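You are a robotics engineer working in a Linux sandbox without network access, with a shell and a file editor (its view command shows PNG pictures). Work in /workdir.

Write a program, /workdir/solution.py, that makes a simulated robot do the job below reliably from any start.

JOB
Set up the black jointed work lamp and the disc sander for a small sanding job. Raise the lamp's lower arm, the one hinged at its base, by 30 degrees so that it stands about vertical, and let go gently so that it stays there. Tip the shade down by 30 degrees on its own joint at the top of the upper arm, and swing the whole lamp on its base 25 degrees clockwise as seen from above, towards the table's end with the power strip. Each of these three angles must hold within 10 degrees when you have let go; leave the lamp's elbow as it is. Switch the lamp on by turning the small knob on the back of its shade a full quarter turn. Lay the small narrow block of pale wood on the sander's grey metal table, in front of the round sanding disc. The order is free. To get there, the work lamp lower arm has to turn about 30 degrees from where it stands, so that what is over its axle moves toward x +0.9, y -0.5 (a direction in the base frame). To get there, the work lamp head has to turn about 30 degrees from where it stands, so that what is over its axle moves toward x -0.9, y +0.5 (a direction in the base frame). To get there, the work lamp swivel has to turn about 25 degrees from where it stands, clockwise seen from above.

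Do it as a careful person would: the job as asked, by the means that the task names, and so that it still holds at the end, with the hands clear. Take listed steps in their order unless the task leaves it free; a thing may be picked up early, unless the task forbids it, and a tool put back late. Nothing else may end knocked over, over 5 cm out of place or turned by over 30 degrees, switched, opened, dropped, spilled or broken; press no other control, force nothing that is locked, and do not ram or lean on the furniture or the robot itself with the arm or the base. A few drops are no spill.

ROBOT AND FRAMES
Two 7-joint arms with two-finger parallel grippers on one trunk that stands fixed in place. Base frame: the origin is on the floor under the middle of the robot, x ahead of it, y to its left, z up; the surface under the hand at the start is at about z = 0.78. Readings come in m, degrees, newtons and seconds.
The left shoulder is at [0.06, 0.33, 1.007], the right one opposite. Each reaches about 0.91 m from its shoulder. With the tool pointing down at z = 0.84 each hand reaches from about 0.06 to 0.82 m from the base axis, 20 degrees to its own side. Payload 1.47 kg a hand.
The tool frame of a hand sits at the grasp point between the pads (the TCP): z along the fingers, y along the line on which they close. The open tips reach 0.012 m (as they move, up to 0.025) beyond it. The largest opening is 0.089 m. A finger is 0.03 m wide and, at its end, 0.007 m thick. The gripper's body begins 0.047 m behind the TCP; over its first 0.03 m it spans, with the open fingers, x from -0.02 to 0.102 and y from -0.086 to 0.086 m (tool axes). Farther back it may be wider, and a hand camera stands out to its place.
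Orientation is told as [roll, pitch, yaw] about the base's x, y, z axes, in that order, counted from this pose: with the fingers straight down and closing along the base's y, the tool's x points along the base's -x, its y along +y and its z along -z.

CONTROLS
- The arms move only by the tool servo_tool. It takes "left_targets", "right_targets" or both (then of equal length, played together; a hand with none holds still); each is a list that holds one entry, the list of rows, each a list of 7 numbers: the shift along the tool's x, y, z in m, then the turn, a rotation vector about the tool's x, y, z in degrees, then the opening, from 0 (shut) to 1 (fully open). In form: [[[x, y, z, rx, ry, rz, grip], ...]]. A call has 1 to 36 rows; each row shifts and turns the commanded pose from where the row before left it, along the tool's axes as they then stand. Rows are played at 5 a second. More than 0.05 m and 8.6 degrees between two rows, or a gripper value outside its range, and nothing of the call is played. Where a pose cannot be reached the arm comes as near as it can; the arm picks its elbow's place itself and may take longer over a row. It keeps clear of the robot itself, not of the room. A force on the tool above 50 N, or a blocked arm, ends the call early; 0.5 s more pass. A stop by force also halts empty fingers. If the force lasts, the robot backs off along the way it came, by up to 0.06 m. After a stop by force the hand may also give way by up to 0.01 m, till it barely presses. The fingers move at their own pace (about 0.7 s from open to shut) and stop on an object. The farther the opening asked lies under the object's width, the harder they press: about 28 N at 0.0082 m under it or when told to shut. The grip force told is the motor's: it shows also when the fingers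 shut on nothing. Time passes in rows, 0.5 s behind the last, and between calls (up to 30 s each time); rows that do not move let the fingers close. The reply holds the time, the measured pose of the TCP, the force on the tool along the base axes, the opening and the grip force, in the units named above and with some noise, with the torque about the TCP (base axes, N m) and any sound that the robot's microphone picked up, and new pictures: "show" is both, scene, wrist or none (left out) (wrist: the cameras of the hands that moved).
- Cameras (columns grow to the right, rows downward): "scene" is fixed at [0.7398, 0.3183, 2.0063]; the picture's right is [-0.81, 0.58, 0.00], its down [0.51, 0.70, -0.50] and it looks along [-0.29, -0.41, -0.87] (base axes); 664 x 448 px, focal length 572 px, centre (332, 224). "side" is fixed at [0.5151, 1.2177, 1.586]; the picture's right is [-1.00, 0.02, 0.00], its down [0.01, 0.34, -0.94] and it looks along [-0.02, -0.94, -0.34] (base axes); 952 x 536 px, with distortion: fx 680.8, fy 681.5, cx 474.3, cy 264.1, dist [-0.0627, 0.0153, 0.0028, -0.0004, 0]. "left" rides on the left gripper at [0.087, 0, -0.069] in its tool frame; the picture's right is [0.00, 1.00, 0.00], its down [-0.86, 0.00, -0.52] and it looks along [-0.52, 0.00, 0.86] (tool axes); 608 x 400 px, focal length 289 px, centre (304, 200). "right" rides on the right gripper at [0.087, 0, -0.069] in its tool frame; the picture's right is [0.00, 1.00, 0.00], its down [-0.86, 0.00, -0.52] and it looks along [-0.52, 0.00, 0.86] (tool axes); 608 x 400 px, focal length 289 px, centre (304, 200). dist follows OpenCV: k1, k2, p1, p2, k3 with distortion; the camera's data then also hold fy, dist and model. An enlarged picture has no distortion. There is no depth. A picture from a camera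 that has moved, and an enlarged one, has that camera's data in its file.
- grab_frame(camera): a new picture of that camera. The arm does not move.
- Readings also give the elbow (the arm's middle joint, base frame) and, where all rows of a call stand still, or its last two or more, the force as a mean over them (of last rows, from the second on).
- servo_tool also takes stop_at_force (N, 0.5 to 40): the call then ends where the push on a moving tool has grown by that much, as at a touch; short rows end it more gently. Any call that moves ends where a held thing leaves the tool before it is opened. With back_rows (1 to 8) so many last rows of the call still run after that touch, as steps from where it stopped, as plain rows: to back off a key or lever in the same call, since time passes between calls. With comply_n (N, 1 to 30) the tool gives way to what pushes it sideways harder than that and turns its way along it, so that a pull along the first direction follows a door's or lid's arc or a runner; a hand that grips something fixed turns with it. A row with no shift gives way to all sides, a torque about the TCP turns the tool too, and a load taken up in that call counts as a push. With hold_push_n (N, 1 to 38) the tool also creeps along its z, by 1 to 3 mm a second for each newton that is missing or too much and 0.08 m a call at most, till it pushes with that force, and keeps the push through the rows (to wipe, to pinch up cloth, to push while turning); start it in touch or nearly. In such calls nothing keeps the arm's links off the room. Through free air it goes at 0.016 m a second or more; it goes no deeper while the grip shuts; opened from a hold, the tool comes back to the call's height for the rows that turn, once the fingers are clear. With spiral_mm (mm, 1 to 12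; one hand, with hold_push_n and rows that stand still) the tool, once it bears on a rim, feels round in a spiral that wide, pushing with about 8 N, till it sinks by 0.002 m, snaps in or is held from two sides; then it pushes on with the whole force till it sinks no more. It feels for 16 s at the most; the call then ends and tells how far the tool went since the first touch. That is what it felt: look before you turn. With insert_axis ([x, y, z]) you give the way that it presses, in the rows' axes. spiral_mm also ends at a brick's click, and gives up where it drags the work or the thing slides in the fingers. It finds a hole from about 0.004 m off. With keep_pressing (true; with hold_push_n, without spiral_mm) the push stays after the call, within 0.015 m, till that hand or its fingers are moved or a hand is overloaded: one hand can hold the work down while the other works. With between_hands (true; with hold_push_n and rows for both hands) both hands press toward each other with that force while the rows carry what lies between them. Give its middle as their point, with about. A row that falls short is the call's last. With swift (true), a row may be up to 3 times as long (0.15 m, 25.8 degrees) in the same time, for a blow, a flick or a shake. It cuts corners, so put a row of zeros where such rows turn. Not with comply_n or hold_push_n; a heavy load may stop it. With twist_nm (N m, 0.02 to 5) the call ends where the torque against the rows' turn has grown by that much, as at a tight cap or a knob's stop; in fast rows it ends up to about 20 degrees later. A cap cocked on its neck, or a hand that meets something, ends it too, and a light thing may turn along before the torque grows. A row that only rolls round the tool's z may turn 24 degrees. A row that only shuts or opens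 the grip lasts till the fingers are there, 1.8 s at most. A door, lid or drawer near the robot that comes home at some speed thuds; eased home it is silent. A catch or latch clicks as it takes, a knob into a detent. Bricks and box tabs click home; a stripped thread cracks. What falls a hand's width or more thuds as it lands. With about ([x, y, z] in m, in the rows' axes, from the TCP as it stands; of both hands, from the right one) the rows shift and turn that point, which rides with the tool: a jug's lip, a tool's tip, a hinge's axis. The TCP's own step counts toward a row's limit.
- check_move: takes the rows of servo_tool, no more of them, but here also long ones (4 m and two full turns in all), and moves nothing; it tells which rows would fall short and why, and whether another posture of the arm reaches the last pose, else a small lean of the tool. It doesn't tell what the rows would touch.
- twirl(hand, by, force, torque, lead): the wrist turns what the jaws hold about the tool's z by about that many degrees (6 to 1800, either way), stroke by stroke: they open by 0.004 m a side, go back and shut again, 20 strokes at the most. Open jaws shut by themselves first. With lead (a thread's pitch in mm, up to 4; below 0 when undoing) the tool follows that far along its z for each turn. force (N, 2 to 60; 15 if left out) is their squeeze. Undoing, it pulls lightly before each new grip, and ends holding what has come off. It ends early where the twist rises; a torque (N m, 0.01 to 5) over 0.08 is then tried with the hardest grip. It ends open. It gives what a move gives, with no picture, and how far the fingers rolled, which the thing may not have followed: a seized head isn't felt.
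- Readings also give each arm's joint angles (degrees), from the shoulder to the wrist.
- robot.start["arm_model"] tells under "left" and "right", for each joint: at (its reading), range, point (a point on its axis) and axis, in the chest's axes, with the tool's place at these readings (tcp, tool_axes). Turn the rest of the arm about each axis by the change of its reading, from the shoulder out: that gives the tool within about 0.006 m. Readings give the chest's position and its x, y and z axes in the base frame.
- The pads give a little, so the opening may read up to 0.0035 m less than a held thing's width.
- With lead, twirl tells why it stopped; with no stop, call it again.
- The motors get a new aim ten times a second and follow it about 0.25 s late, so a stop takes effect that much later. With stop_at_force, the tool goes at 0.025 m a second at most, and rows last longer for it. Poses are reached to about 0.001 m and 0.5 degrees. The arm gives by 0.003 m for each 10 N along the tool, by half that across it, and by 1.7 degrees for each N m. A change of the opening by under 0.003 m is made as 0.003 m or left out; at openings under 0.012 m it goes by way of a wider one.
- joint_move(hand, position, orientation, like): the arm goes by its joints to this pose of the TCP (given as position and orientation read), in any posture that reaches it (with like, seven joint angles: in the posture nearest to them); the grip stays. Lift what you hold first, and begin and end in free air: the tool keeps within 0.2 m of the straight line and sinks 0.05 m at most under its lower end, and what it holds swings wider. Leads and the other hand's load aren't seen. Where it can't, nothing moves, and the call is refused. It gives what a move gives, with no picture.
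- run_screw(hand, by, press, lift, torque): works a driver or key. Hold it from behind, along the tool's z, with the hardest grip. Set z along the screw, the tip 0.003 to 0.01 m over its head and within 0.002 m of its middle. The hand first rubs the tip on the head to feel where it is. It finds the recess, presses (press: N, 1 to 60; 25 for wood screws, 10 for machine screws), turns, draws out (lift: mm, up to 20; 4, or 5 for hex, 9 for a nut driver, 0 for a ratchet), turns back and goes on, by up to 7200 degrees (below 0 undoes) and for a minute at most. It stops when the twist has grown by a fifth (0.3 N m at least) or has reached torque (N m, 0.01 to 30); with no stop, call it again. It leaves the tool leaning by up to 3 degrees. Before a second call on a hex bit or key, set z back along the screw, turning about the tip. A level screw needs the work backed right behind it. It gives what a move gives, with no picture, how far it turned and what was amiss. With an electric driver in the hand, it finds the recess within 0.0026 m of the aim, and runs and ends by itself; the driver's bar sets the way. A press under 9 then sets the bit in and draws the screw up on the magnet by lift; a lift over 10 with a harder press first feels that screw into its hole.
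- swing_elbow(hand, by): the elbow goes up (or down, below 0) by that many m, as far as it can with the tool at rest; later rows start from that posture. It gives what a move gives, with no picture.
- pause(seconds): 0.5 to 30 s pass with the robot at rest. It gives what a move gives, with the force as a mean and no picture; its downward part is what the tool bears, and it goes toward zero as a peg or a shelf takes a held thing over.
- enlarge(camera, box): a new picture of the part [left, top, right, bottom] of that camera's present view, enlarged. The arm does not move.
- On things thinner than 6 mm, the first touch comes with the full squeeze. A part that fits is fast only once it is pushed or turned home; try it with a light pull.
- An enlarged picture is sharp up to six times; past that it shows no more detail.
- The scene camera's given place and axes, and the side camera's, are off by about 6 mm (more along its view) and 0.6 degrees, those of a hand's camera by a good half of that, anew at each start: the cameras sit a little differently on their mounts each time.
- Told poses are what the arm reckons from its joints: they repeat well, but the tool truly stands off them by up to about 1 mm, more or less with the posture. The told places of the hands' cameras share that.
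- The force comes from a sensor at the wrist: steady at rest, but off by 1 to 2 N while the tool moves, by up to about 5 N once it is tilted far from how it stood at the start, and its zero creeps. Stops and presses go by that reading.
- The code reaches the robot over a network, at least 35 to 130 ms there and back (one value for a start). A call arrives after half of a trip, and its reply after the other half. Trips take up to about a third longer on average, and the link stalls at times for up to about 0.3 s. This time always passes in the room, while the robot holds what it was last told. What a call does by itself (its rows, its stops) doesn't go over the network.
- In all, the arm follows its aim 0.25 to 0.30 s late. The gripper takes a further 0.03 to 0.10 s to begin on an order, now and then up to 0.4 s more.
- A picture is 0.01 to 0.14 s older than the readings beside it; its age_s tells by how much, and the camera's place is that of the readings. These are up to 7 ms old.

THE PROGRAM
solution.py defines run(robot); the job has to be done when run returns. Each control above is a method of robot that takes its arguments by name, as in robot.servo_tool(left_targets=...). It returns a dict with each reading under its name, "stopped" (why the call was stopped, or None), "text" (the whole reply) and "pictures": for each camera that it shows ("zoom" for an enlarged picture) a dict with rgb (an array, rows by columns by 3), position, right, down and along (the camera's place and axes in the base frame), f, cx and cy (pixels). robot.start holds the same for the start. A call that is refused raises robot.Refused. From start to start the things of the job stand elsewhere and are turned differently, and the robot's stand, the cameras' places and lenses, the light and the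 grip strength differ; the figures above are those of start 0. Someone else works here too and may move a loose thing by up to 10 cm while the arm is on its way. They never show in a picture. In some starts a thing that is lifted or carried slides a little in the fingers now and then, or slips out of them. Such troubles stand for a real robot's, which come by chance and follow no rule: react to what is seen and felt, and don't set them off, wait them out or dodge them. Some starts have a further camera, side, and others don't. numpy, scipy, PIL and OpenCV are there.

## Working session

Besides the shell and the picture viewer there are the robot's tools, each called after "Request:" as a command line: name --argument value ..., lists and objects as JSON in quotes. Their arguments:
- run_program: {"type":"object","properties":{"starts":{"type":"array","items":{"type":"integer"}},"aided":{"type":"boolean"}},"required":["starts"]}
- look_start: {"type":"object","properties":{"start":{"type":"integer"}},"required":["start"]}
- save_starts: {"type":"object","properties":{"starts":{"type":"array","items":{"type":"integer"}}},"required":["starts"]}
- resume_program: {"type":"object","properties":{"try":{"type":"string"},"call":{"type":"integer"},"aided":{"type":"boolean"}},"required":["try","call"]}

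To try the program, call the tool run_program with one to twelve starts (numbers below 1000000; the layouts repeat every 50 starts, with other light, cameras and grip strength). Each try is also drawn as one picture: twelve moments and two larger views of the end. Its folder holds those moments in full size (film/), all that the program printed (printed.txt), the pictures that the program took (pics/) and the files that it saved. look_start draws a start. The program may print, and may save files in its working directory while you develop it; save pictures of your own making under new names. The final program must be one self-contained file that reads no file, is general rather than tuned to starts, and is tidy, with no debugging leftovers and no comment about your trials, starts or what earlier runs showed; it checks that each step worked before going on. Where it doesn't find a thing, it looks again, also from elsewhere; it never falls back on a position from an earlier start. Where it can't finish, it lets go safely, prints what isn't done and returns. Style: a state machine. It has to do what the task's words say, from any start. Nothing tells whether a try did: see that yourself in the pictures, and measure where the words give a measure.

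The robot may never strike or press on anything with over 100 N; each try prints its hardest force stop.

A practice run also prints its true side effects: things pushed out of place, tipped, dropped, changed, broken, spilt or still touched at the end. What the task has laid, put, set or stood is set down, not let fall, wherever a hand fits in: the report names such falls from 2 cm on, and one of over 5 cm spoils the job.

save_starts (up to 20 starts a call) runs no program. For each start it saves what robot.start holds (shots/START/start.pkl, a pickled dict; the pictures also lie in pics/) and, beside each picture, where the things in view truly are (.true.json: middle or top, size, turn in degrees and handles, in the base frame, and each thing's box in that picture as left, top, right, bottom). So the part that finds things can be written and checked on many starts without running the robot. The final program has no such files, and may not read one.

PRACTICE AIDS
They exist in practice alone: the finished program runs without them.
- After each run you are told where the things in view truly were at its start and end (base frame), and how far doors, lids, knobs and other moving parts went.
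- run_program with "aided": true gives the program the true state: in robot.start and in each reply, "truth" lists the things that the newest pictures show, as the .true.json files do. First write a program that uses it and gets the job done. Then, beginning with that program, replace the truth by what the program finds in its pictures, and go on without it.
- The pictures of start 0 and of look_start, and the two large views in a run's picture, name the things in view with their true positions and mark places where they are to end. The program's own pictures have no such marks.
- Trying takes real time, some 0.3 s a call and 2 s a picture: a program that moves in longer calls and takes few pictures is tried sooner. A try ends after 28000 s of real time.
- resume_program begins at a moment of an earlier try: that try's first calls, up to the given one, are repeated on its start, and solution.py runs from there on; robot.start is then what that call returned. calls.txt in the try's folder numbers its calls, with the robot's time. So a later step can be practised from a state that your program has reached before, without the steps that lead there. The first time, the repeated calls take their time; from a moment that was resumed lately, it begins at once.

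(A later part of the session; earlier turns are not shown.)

View /workdir/runs/032_start43/film.png

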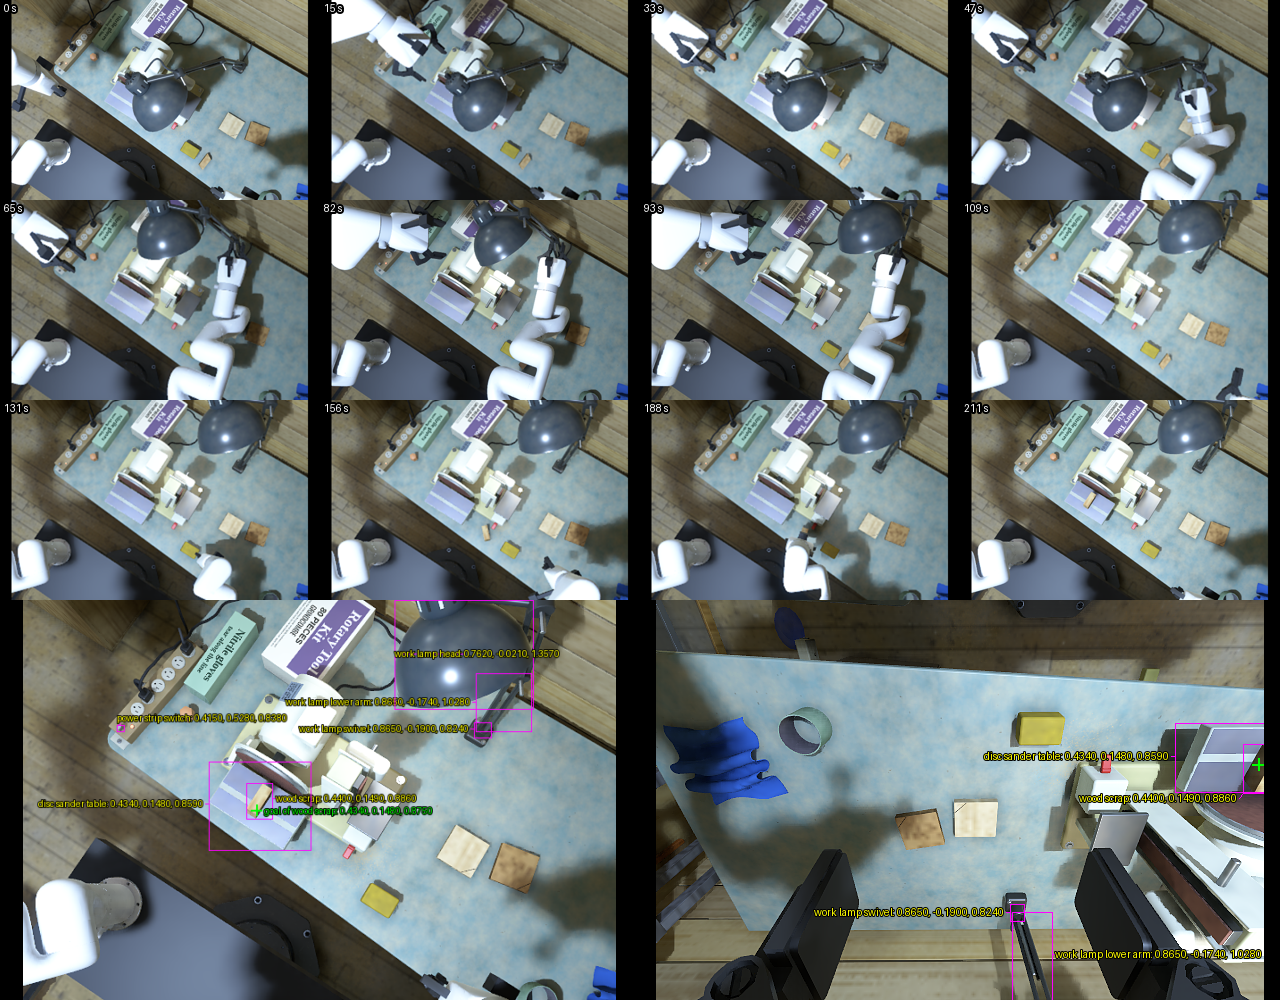

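View /workdir/runs/032_start44/film.png

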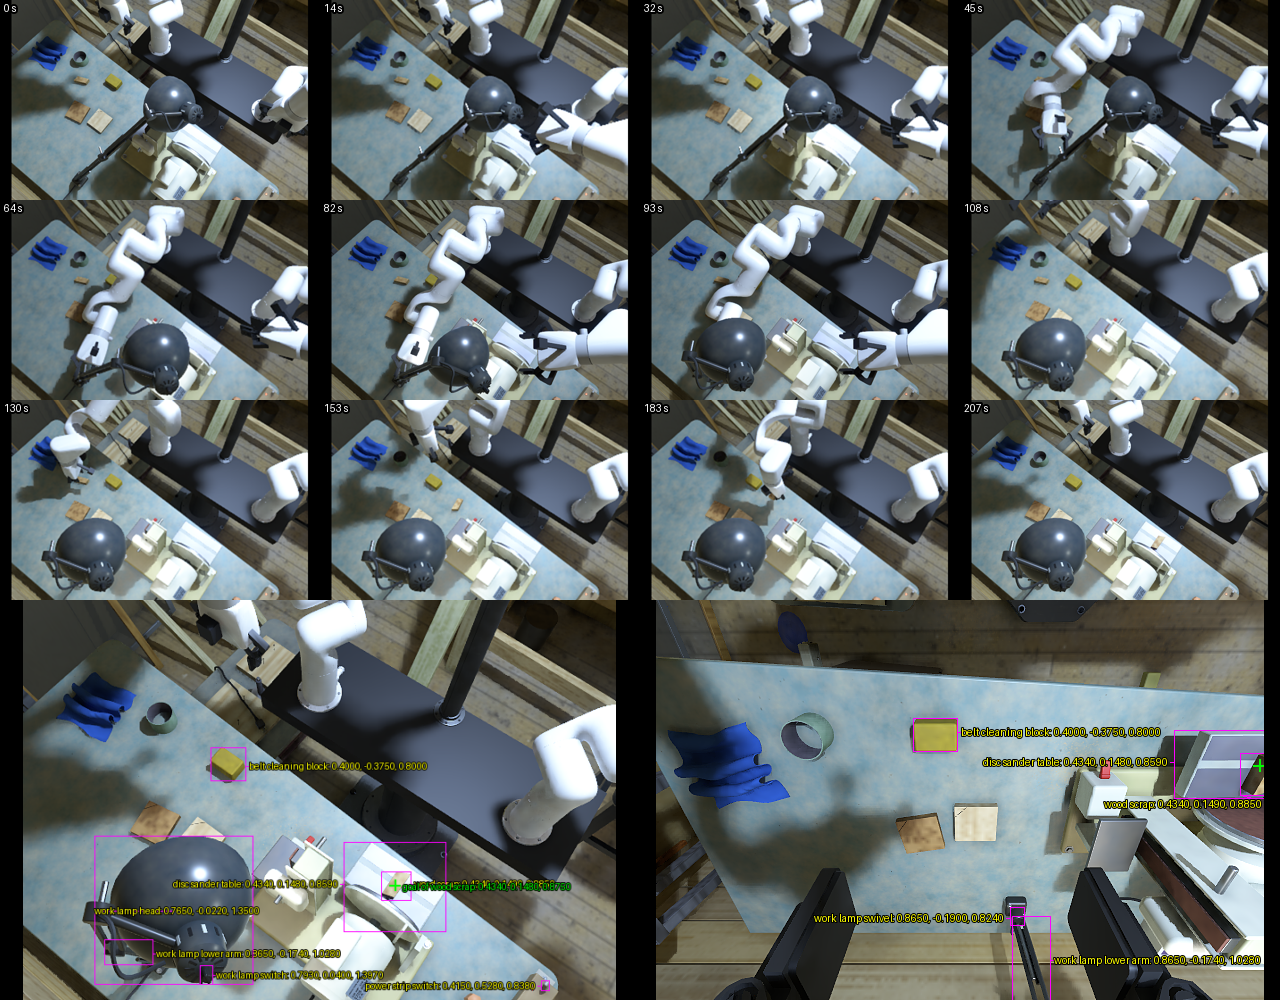

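```bash
cd /workdir && cp solution.py dev/solution_b10.py && sed -n 1,520p solution.py
```

```text
"""Set up the work lamp and lay the wood block on the disc sander's table.

Lamp, sander and block are found by fitting their outlines to the pictures. The left hand turns
the knob and tips the shade; the right hand steers the lamp by its lower arm and carries the
block. Lengths are in metres, angles in degrees, poses are 4 x 4 matrices in the base frame.
"""
from collections import Counter, namedtuple
from copy import deepcopy
from itertools import product

import cv2
import numpy as np
from scipy.spatial.transform import Rotation

X, Y, Z = np.eye(3)
ORIGIN = np.zeros(3)
BENCH_HEIGHT = 0.78


# ------------------------------------------------------------------------------------ geometry

def unit(vector):
    return np.asarray(vector, float) / np.linalg.norm(vector)


def pose_of(position, axes):
    pose = np.eye(4)
    pose[:3, :3], pose[:3, 3] = axes, position
    return pose


def shift(offset):
    return pose_of(offset, np.eye(3))


def turn(axis, angle, pivot=ORIGIN):
    axes = cv2.Rodrigues(unit(axis) * np.radians(angle))[0]
    return pose_of(pivot - axes @ pivot, axes)


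def frame(position, z, x_hint):
    """The pose with the given z axis whose x axis is nearest to x_hint."""
    z = unit(z)
    x = unit(x_hint - z * np.dot(x_hint, z))
    return pose_of(position, np.column_stack([x, np.cross(z, x), z]))


def move(pose, points):
    return np.asarray(points) @ pose[:3, :3].T + pose[:3, 3]


def offset_between(start, end):
    """Shift and rotation vector that lead from one pose to another, in the first one's axes."""
    relative = np.linalg.inv(start) @ end
    return relative[:3, 3], Rotation.from_matrix(relative[:3, :3]).as_rotvec(degrees=True)


def azimuth(vector):
    return np.degrees(np.arctan2(vector[1], vector[0]))


def wrap(angle):
    return (angle + 180) % 360 - 180


def lathe(origin, axis, profile, count=32):
    """Points on a body of revolution; profile lists (distance along the axis, radius)."""
    pose = frame(origin, axis, X if abs(unit(axis)[0]) < 0.9 else Y)
    angles = np.linspace(0, 2 * np.pi, count, endpoint=False)
    return move(pose, [(r * np.cos(a), r * np.sin(a), h) for h, r in profile for a in angles])


# -------------------------------------------------------------------------------------- shapes

# A part is a convex "solid", an edge "line", or a dark "rod" of some radius, on one of the bodies.
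Part = namedtuple("Part", "body kind points radius", defaults=[0.0])


class Shape:
    """A thing's parts, how its bodies hang together and what its outline looks like.

    A thing's state is x, y, z, yaw and then its joint angles. `contrast` rates a step in
    (brightness, warmth, greenness) from the inner to the outer side of the outline.
    """

    def __init__(self, parts, contrast, hinges=()):
        self.parts, self.contrast, self.hinges = parts, contrast, hinges
        ends = np.cumsum([len(part.points) for part in parts])
        self.indices = np.split(np.arange(ends[-1]), ends[:-1])

    def bodies(self, state):
        poses = [shift(state[:3]) @ turn(Z, state[3])]
        for pivot, angle in zip(self.hinges, state[4:]):
            poses.append(poses[-1] @ turn(Y, angle, pivot))
        return poses

    def points(self, state):
        poses = self.bodies(state)
        return np.vstack([move(poses[part.body], part.points) for part in self.parts])


def purple_contrast(step):
    return np.hypot(0.7 * step[..., 0].clip(0), 2.5 * step[..., 2].clip(0))


def dark_contrast(step):
    return np.hypot(np.where(step[..., 0] > 0, 1.0, 0.6) * step[..., 0], 1.5 * step[..., 1])


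def warm_contrast(step):
    return np.hypot(1.5 * step[..., 1].clip(max=0), 2.5 * step[..., 2].clip(0))


def yellow_contrast(step):
    return -2.5 * step[..., 2].clip(max=0)


# The lamp's own frame: origin under its post, x along its arms, hinges about y.
SWIVEL, LOWER, ELBOW, HEAD = 3, 4, 5, 6
LOWER_ARM, SHADE = 1, 3
FOOT_PIVOT = np.array([0, 0, 0.05])
ELBOW_PIVOT = np.array([0.1637, -0.0149, 0.306])
HEAD_PIVOT = np.array([0.3608, 0, 0.515])
KNOB_FOOT = np.array([0.4956, -0.0537, 0.504])
KNOB_AXIS = unit([0.379, -0.685, 0.622])
DOME_CENTRE = KNOB_FOOT - 0.151 * KNOB_AXIS
DOME_RADIUS = 0.1


def lamp_shape():
    parts = [Part(0, "solid", lathe(ORIGIN, Z, [(0.024, 0.0163), (0.05, 0.0163)], 12))]
    for body, start, end in ((1, FOOT_PIVOT, ELBOW_PIVOT), (2, ELBOW_PIVOT, HEAD_PIVOT)):
        apart = 0.012 * unit(np.cross(Y, end - start))
        parts += [Part(body, "rod", [start + side, end + side], 0.0035) for side in (apart, -apart)]
        parts.append(Part(body, "solid", lathe(end, Y, [(-0.011, 0.0165), (0.0115, 0.0165)], 16)))
    dome = [(h, 0.098 * np.sqrt(1 - (h / 0.101) ** 2))
            for h in (0, 0.015, 0.03, 0.045, 0.06, 0.072, 0.082, 0.09)]
    parts += [
        Part(SHADE, "solid", lathe(DOME_CENTRE, KNOB_AXIS, dome, 40)),
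        Part(SHADE, "solid", lathe(KNOB_FOOT, -KNOB_AXIS, [(0, 0.008), (0.009, 0.03), (0.054, 0.0333)])),
        Part(SHADE, "solid", lathe(KNOB_FOOT, KNOB_AXIS, [(0, 0.0065), (0.016, 0.0065)], 12)),
        Part(SHADE, "rod", [HEAD_PIVOT, KNOB_FOOT - 0.0325 * KNOB_AXIS], 0.0065)]
    return Shape(parts, dark_contrast, hinges=(FOOT_PIVOT, ELBOW_PIVOT, HEAD_PIVOT))


def sander_shape():
    """The table's two panels and the disc; origin in the middle of its top, x to the disc."""
    front, back, side = -0.0544, 0.054, 0.0965
    slot_front, slot_back = -0.0156, -0.001
    panels = [[(slot_front, side), (slot_front, -side), (front, -side), (front, side), (slot_front, side)],
              [(back, -side), (slot_back, -side), (slot_back, side), (back, side)]]
    disc = [(0.063, 0.012 + 0.085 * np.cos(angle), 0.04 + 0.085 * np.sin(angle))
            for angle in np.linspace(-0.2, np.pi + 0.2, 25)]
    lines = [[(x, y, 0) for x, y in panel] for panel in panels] + [disc]
    return Shape([Part(0, "line", line) for line in lines], purple_contrast)


def block_shape(roll):
    """A prism with slanted ends on one of its long faces; origin under its middle, x along it."""
    corners = move(turn(X, roll), [(side * x, side * 0.0137, z) for side, x, z
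                                   in product((-1, 1), (0.0362, -0.0257), (-0.0125, 0.0125))])
    return Shape([Part(0, "solid", corners - corners[:, 2].min() * Z)], warm_contrast)


LAMP, SANDER = lamp_shape(), sander_shape()
BLOCKS = [block_shape(roll) for roll in (0, 90, 180, 270)]
CLEANER = Shape([Part(0, "solid", list(product((-0.0365, 0.0365), (-0.024, 0.024), (0, 0.039))))],
                yellow_contrast)


# -------------------------------------------------------------------------------------- vision

CAMERAS = ("scene", "side", "left", "right")
MOUNT_SPREAD = np.concatenate([[0.005] * 3 + [0.5] * 3] * 2 + [[0.0025] * 3 + [0.3] * 3] * 2)
HAND_CAMERA = frame([0.087, 0, -0.069], [-0.517, 0, 0.856], Y)

# Marks along an outline: each lies `share` of the way between two of the shape's points.
Marks = namedtuple("Marks", "first second share normal radius pixel depth")


class View:
    """An undistorted picture with its camera, whose mounting error can be corrected."""

    def __init__(self, camera, picture, opening=None):
        self.camera = CAMERAS.index(camera)
        self.focal = picture["f"]
        self.centre = np.array([picture["cx"], picture["cy"]]) - 0.5
        rgb = picture["rgb"]
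        if picture.get("dist") is not None:
            lens, plain = (np.array([[self.focal, 0, self.centre[0]], [0, fy, self.centre[1]], [0, 0, 1]])
                           for fy in (picture["fy"], self.focal))
            rgb = cv2.undistort(rgb, lens, np.array(picture["dist"], float), None, plain)
        self.colour = cv2.GaussianBlur(rgb.astype(np.float32), (0, 0), 0.6) + 12
        red, green, blue = cv2.split(self.colour)
        self.features = np.log(np.dstack([self.colour.mean(2), red / blue, green / np.sqrt(red * blue)]))
        self.free = np.zeros(rgb.shape[:2], np.uint8)
        self.free[3:-3, 3:-3] = 1
        if opening is not None:
            self._hide_fingers(opening)
        self.told = frame(picture["position"], picture["along"], np.array(picture["right"]))
        self.pose = self.told

    def _hide_fingers(self, opening):
        self.pose = HAND_CAMERA
        inner, tip = opening / 2 - 0.003, 0.028 - 1.6 * opening ** 2
        sections = ((tip, inner + 0.014), (-0.04, inner + 0.05))
        for side in (-1, 1):
            corners = [(x, side * y, z) for z, outer in sections
                       for x in (-0.019, 0.019) for y in (inner, outer)]
            pixels = self.project(np.array(corners))[0].astype(np.int32)
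            cv2.fillConvexPoly(self.free, cv2.convexHull(pixels), 0)

    def correct(self, mounts):
        error = mounts[6 * self.camera:][:6]
        self.pose = self.told @ pose_of(error[:3], cv2.Rodrigues(np.radians(error[3:]))[0])

    def project(self, points):
        local = (points - self.pose[:3, 3]) @ self.pose[:3, :3]
        depth = np.maximum(local[..., 2], 0.02)
        return self.centre + self.focal * local[..., :2] / depth[..., None], depth

    def shows(self, points):
        """Whether most of the points are in the picture and not behind the fingers."""
        return self.free[self.cell(self.project(points)[0])].mean() > 0.7

    def cell(self, pixels):
        """Row and column of each pixel; those outside the picture land on its unused border."""
        cells = np.clip(np.rint(pixels), 0, np.array(self.free.shape[::-1]) - 1).astype(int)
        return cells[..., 1], cells[..., 0]

    def sample(self, pixels):
        return cv2.remap(self.features, pixels.astype(np.float32), None, cv2.INTER_LINEAR,
                         borderMode=cv2.BORDER_REPLICATE)

    def edge_maps(self, contrast, directions=16):
        """For each direction, how much better than usual there an edge facing that way is near."""
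        slope_x, slope_y = (cv2.Sobel(self.features, -1, *order) / 3 for order in ((1, 0), (0, 1)))
        maps = []
        for angle in np.arange(directions) * 2 * np.pi / directions:
            across = slope_x * np.cos(angle) + slope_y * np.sin(angle)
            along = slope_y * np.cos(angle) - slope_x * np.sin(angle)
            strength = contrast(across) ** 2
            edges = (strength / (strength + 4 * (along ** 2).sum(2) + 0.2 ** 2)) ** 2 * self.free
            near = cv2.GaussianBlur(cv2.dilate(edges.astype(np.float32), np.ones((3, 3))), (0, 0), 1.5)
            maps.append((near - cv2.blur(near, (41, 41))) * self.free)
        return np.array(maps)


def between(points, marks):
    return points[marks.first] * (1 - marks.share) + points[marks.second] * marks.share


def outline(shape, points, view, gap=5.0):
    """Marks every few pixels along the outline that the shape shows in a view."""
    pixels, depth = view.project(points)
    columns, hulls = [], []
    for number, (part, path) in enumerate(zip(shape.parts, shape.indices)):
        if part.kind == "solid":
            hull = cv2.convexHull(pixels[path].astype(np.float32), returnPoints=False)[:, 0]
            path = path[np.r_[hull, hull[0]]]
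        sides = np.diff(pixels[path], axis=0)
        lengths = np.linalg.norm(sides, axis=1) + 1e-9
        normals = sides[:, ::-1] * [1, -1] / lengths[:, None]
        if part.kind == "solid":
            hulls.append((number, normals, (pixels[path[:-1]] * normals).sum(1)))
        run = np.r_[0, np.cumsum(lengths)]
        count = int(np.clip(run[-1] / gap, 2, 70))
        stations = (np.arange(count) + 0.5) * run[-1] / count
        side = np.searchsorted(run, stations) - 1
        first, second, share = path[side], path[side + 1], (stations - run[side]) / lengths[side]
        share = share * depth[first] / (share * depth[first] + (1 - share) * depth[second])
        columns.append((first, second, share[:, None], normals[side],
                        np.full(count, part.radius), np.full(count, number)))
    *fields, owner = map(np.concatenate, zip(*columns))
    marks = Marks(*fields, None, None)
    marks = Marks(*fields, *view.project(between(points, marks)))
    shown = (view.free[view.cell(marks.pixel)] > 0) & (marks.depth > 0.04)
    for number, normals, bounds in hulls:
        shown &= (owner == number) | ((marks.pixel @ normals.T - bounds).max(1) > 1.5)
    return Marks(*(field[shown] for field in marks))


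def match(shape, marks, view, reach):
    """For each mark, how many pixels off along its normal the real edge lies, and how surely."""
    spread = np.maximum(reach * view.focal / marks.depth, 1.0)[:, None]
    offsets = spread * np.linspace(-2.5, 2.5, 41)
    normal = marks.normal[:, None]
    tangent = 1.5 * normal[..., ::-1] * [1, -1]

    def features_at(extra):
        pixels = marks.pixel[:, None] + normal * (offsets + extra[:, None])[..., None]
        return (view.sample(pixels - tangent) + view.sample(pixels + tangent)) / 2

    width = marks.radius * view.focal / marks.depth
    rod = width > 0
    inner, outer = np.where(rod, np.maximum(width - 1, 0), -1), np.where(rod, width + 1.2, 1)
    step = features_at(outer) - features_at(inner)
    ridge = np.minimum(step, features_at(-outer) - features_at(-inner))[..., 0].clip(0)
    response = np.where(rod[:, None], ridge, shape.contrast(step))
    middle = response[:, 1:-1]
    peaks = np.pad(middle * ((middle >= response[:, :-2]) & (middle > response[:, 2:])), ((0, 0), (1, 1)))
    weights = (peaks ** 2 / (peaks ** 2 + 0.15 ** 2)) ** 2 * (1 + peaks)
    weights *= np.exp(-0.5 * (offsets / spread) ** 2)
    total = weights.sum(1) + 1e-9
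    return (weights * offsets).sum(1) / total, weights.max(1) / (total + 0.3)


class Track:
    """A Kalman estimate of one thing's state together with the cameras' mounting errors."""

    def __init__(self, shape, state, spread, cameras_from=None):
        self.shape, self.size = shape, len(state)
        self.vector = np.r_[state, np.zeros_like(MOUNT_SPREAD)]
        self.covariance = np.diag(np.r_[spread, MOUNT_SPREAD] ** 2)
        if cameras_from is not None:
            known = len(MOUNT_SPREAD)
            self.vector[-known:] = cameras_from.mounts
            self.covariance[-known:, -known:] = cameras_from.covariance[-known:, -known:]
        self.support = 0.0

    @property
    def state(self):
        return self.vector[:self.size].copy()

    @property
    def mounts(self):
        return self.vector[self.size:]

    def body(self, number=0):
        return self.shape.bodies(self.state)[number]

    def expect(self, state, spread):
        """The thing has been moved to about this state."""
        self.vector[:self.size] = state
        self.covariance[:self.size, :self.size] += np.diag(np.square(spread))

    def observe(self, views, reach=0.006):
        """Fit the outline to the views; support becomes the share of it that lies on edges."""
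        prior, prior_information = self.vector.copy(), np.linalg.inv(self.covariance)
        for scale in np.geomspace(reach, 0.001, 12):
            information = prior_information.copy()
            gradient = prior_information @ (prior - self.vector)
            sureness = [[0.0]]
            for view in views:
                view.correct(self.mounts)
                marks = outline(self.shape, self.shape.points(self.state), view)
                if len(marks.first) < 8:
                    continue
                offsets, sure = match(self.shape, marks, view, scale)
                slopes = self._slopes(marks, view)
                noise = np.maximum(0.7, 0.0007 * view.focal / marks.depth)
                weights = sure / noise ** 2 * min(1.0, 60 / len(sure))
                information += slopes.T @ (slopes * weights[:, None])
                gradient += slopes.T @ (weights * offsets)
                sureness.append(np.minimum(sure / 0.5, 1))
            self.vector = self.vector + np.linalg.solve(information, gradient)
        self.covariance = np.linalg.inv(information)
        self.support = np.concatenate(sureness).mean()

    def _slopes(self, marks, view):
        """How each mark moves along its normal with each entry of the estimate."""
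        slopes = np.zeros((len(marks.first), len(self.vector)))
        for entry in np.r_[:self.size, self.size + 6 * view.camera + np.arange(6)]:
            nudged = self.vector.copy()
            nudged[entry] += 1e-5
            view.correct(nudged[self.size:])
            pixels = view.project(between(self.shape.points(nudged[:self.size]), marks))[0]
            slopes[:, entry] = ((pixels - marks.pixel) * marks.normal).sum(1) / 1e-5
        view.correct(self.mounts)
        return slopes


def candidates(shape, views, centre, extent, yaws, step, count=5):
    """The best distinct states within `extent` (x, y) of the state `centre`, at these yaws."""
    maps = [view.edge_maps(shape.contrast) for view in views]
    cells = (np.arange(20) - 9.5) * step
    shifts = np.array(list(product(cells, cells, [0])))
    tiles = [20 * step * (np.arange(n) - (n - 1) / 2) for n in np.ceil(np.divide(extent, 10 * step))]
    states, scores = [], []
    for dx, dy, yaw in product(*tiles, yaws):
        state = np.r_[centre[:3] + np.array([dx, dy, 0]), yaw, centre[4:]]
        points, score = shape.points(state), np.zeros(len(shifts))
        for view, edges in zip(views, maps):
            marks = outline(shape, points, view)
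            facing = np.rint(azimuth(marks.normal.T) / 360 * len(edges)).astype(int) % len(edges)
            rows, columns = view.cell(view.project(between(points, marks) + shifts[:, None])[0])
            score += edges[facing, rows, columns].sum(1) / (len(facing) + 10)
        states.append(np.r_[state[:3] + shifts[score.argmax()], state[3:]])
        scores.append(score.max())
    best = []
    for number in np.argsort(scores)[::-1]:
        state = states[number]
        if len(best) < count and all(np.linalg.norm(state[:2] - other[:2]) > 4 * step for other in best):
            best.append(state)
    return best


def best_fit(tracks, views, reach, least_support):
    """The track that fits the views best, or None if even that one fits badly."""
    for track, its_reach in zip(tracks, np.broadcast_to(reach, len(tracks))):
        track.observe(views, its_reach)
    good = [track for track in tracks if track.support >= least_support]
    return max(good, key=lambda track: track.support, default=None)


# ---------------------------------------------------------------------------------------- arms

FINGERS_DOWN = frame(ORIGIN, -Z, -X)
FULL_OPENING = 0.089
TIP_LENGTH = 0.025
LONGEST_HOP = np.array([70, 70, 70, 70, 70, 70, 130])


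class Trouble(Exception):
    """A step did not go as planned."""


class Hand:
    """One arm: its latest readings, its kinematics and its moves."""

    def __init__(self, robot, side):
        self.robot, self.side = robot, side
        self.grip = 1.0
        self.engaged = self.clicked = False
        self.note(robot.start)
        self.home = self.joints
        model = robot.start["arm_model"][side]
        chest = pose_of(robot.start["chest position"], np.transpose(robot.start["chest axes"]))
        self.zero = np.array(model["at"])
        self.limits = np.transpose(model["range"]) + [[3], [-3]]
        self.pivots = move(chest, model["point"])
        self.axes = model["axis"] @ chest[:3, :3].T
        self.tool = chest @ frame(model["tcp"], model["tool_axes"][2], np.array(model["tool_axes"][0]))

    def note(self, reply):
        def reading(name):
            return np.array(reply[f"{self.side}_{name}"])

        axes = Rotation.from_euler("xyz", reading("orientation"), degrees=True).as_matrix()
        self.pose = pose_of(reading("position"), axes) @ FINGERS_DOWN
        self.force, self.joints = reading("ft_force"), reading("joint angles")
        self.opening = float(reading("opening"))
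        self.clicked |= "click" in str(reply.get("heard"))

    def look(self):
        return View(self.side, self.robot.grab_frame(camera=self.side)["pictures"][self.side], self.opening)

    def forward(self, joints):
        """The tool's pose at these joint angles, and a point on each joint's axis with its direction."""
        link, pivots, axes = np.eye(4), [], []
        for pivot, axis, angle in zip(self.pivots, self.axes, joints - self.zero):
            pivots.append(move(link, pivot))
            axes.append(link[:3, :3] @ axis)
            link = link @ turn(axis, angle, pivot)
        return link @ self.tool, np.array(pivots), np.array(axes)

    def posture(self, pose, like):
        """Joint angles near `like` that reach the pose, or None."""
        joints = np.clip(like, *self.limits)
        for count in range(160):
            if count < 100:
                joints = joints + 0.05 * (np.clip(like, *self.limits) - joints)
            now, pivots, axes = self.forward(joints)
            jacobian = np.hstack([np.cross(axes, now[:3, 3] - pivots), 0.3 * axes]).T
            offset, rotation = offset_between(now, pose)
            error = np.r_[now[:3, :3] @ offset, 0.3 * now[:3, :3] @ np.radians(rotation)]
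            free = np.ones(7, bool)
            for _ in range(2):
                usable = jacobian * free
                change = np.degrees(usable.T @ np.linalg.solve(usable @ usable.T + 2e-4 * np.eye(6), error))
                free &= np.where(change > 0, joints < self.limits[1] - 0.01, joints > self.limits[0] + 0.01)
            joints = np.clip(joints + change * min(1, 8 / (np.abs(change).max() + 1e-9)), *self.limits)
        return joints if np.linalg.norm(error) < 0.002 else None

    def travel(self, goal):
        """Change posture in hops short enough for the joints to move evenly."""
        if goal is None:
            raise Trouble(f"the {self.side} hand cannot reach there")
        hops = int(np.ceil(np.max(np.abs(goal - self.joints) / LONGEST_HOP) - 0.05))
        for joints in np.linspace(self.joints, goal, hops + 1)[1:]:
            pose = self.forward(joints)[0]
            orientation = Rotation.from_matrix((pose @ FINGERS_DOWN)[:3, :3]).as_euler("xyz", degrees=True)
            reply = self.robot.joint_move(hand=self.side, position=pose[:3, 3].tolist(),
                                          orientation=orientation.tolist(), like=joints.tolist())
            self.note(reply)
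            if reply["stopped"]:
                raise Trouble(reply["stopped"])
        if np.linalg.norm(self.forward(self.joints)[1] - self.forward(goal)[1], axis=1).max() > 0.12:
            raise Trouble(f"the {self.side} arm took another posture")

    def follow(self, poses, step=0.03, swing=7.0, **options):
        """Go through the poses in rows of at most step and swing; tell why it ended early, if so."""
        rows, last = [], self.pose
        for pose in poses:
            offset, rotation = offset_between(last, pose)
            count = int(max(np.linalg.norm(offset) / step, np.linalg.norm(rotation) / swing)) + 1
            for done in np.arange(count) / count:
                ahead = Rotation.from_rotvec(-rotation * done, degrees=True).apply(offset)
                rows.append([*(ahead / count).tolist(), *(rotation / count).tolist(), self.grip])
            last = pose
        return self.play(rows, **options)

    def play(self, rows, **options):
        for first in range(0, len(rows), 36):
            reply = self.robot.servo_tool(**{f"{self.side}_targets": [rows[first:first + 36]]}, **options)
            self.note(reply)
            if reply["stopped"]:
                return reply["stopped"]
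        return None

    def go(self, *poses, within=0.012, **options):
        """Go through the poses and make sure that the hand got there."""
        stopped = self.follow(poses, **options)
        offset, rotation = offset_between(self.pose, poses[-1])
        if stopped or np.linalg.norm(offset) > within or np.linalg.norm(rotation) > 6:
            raise Trouble(stopped or f"the {self.side} hand fell short")

    def rest(self, opening=None):
        """Stand still for steady readings, with the fingers set to an opening if one is given."""
        if opening is not None:
```

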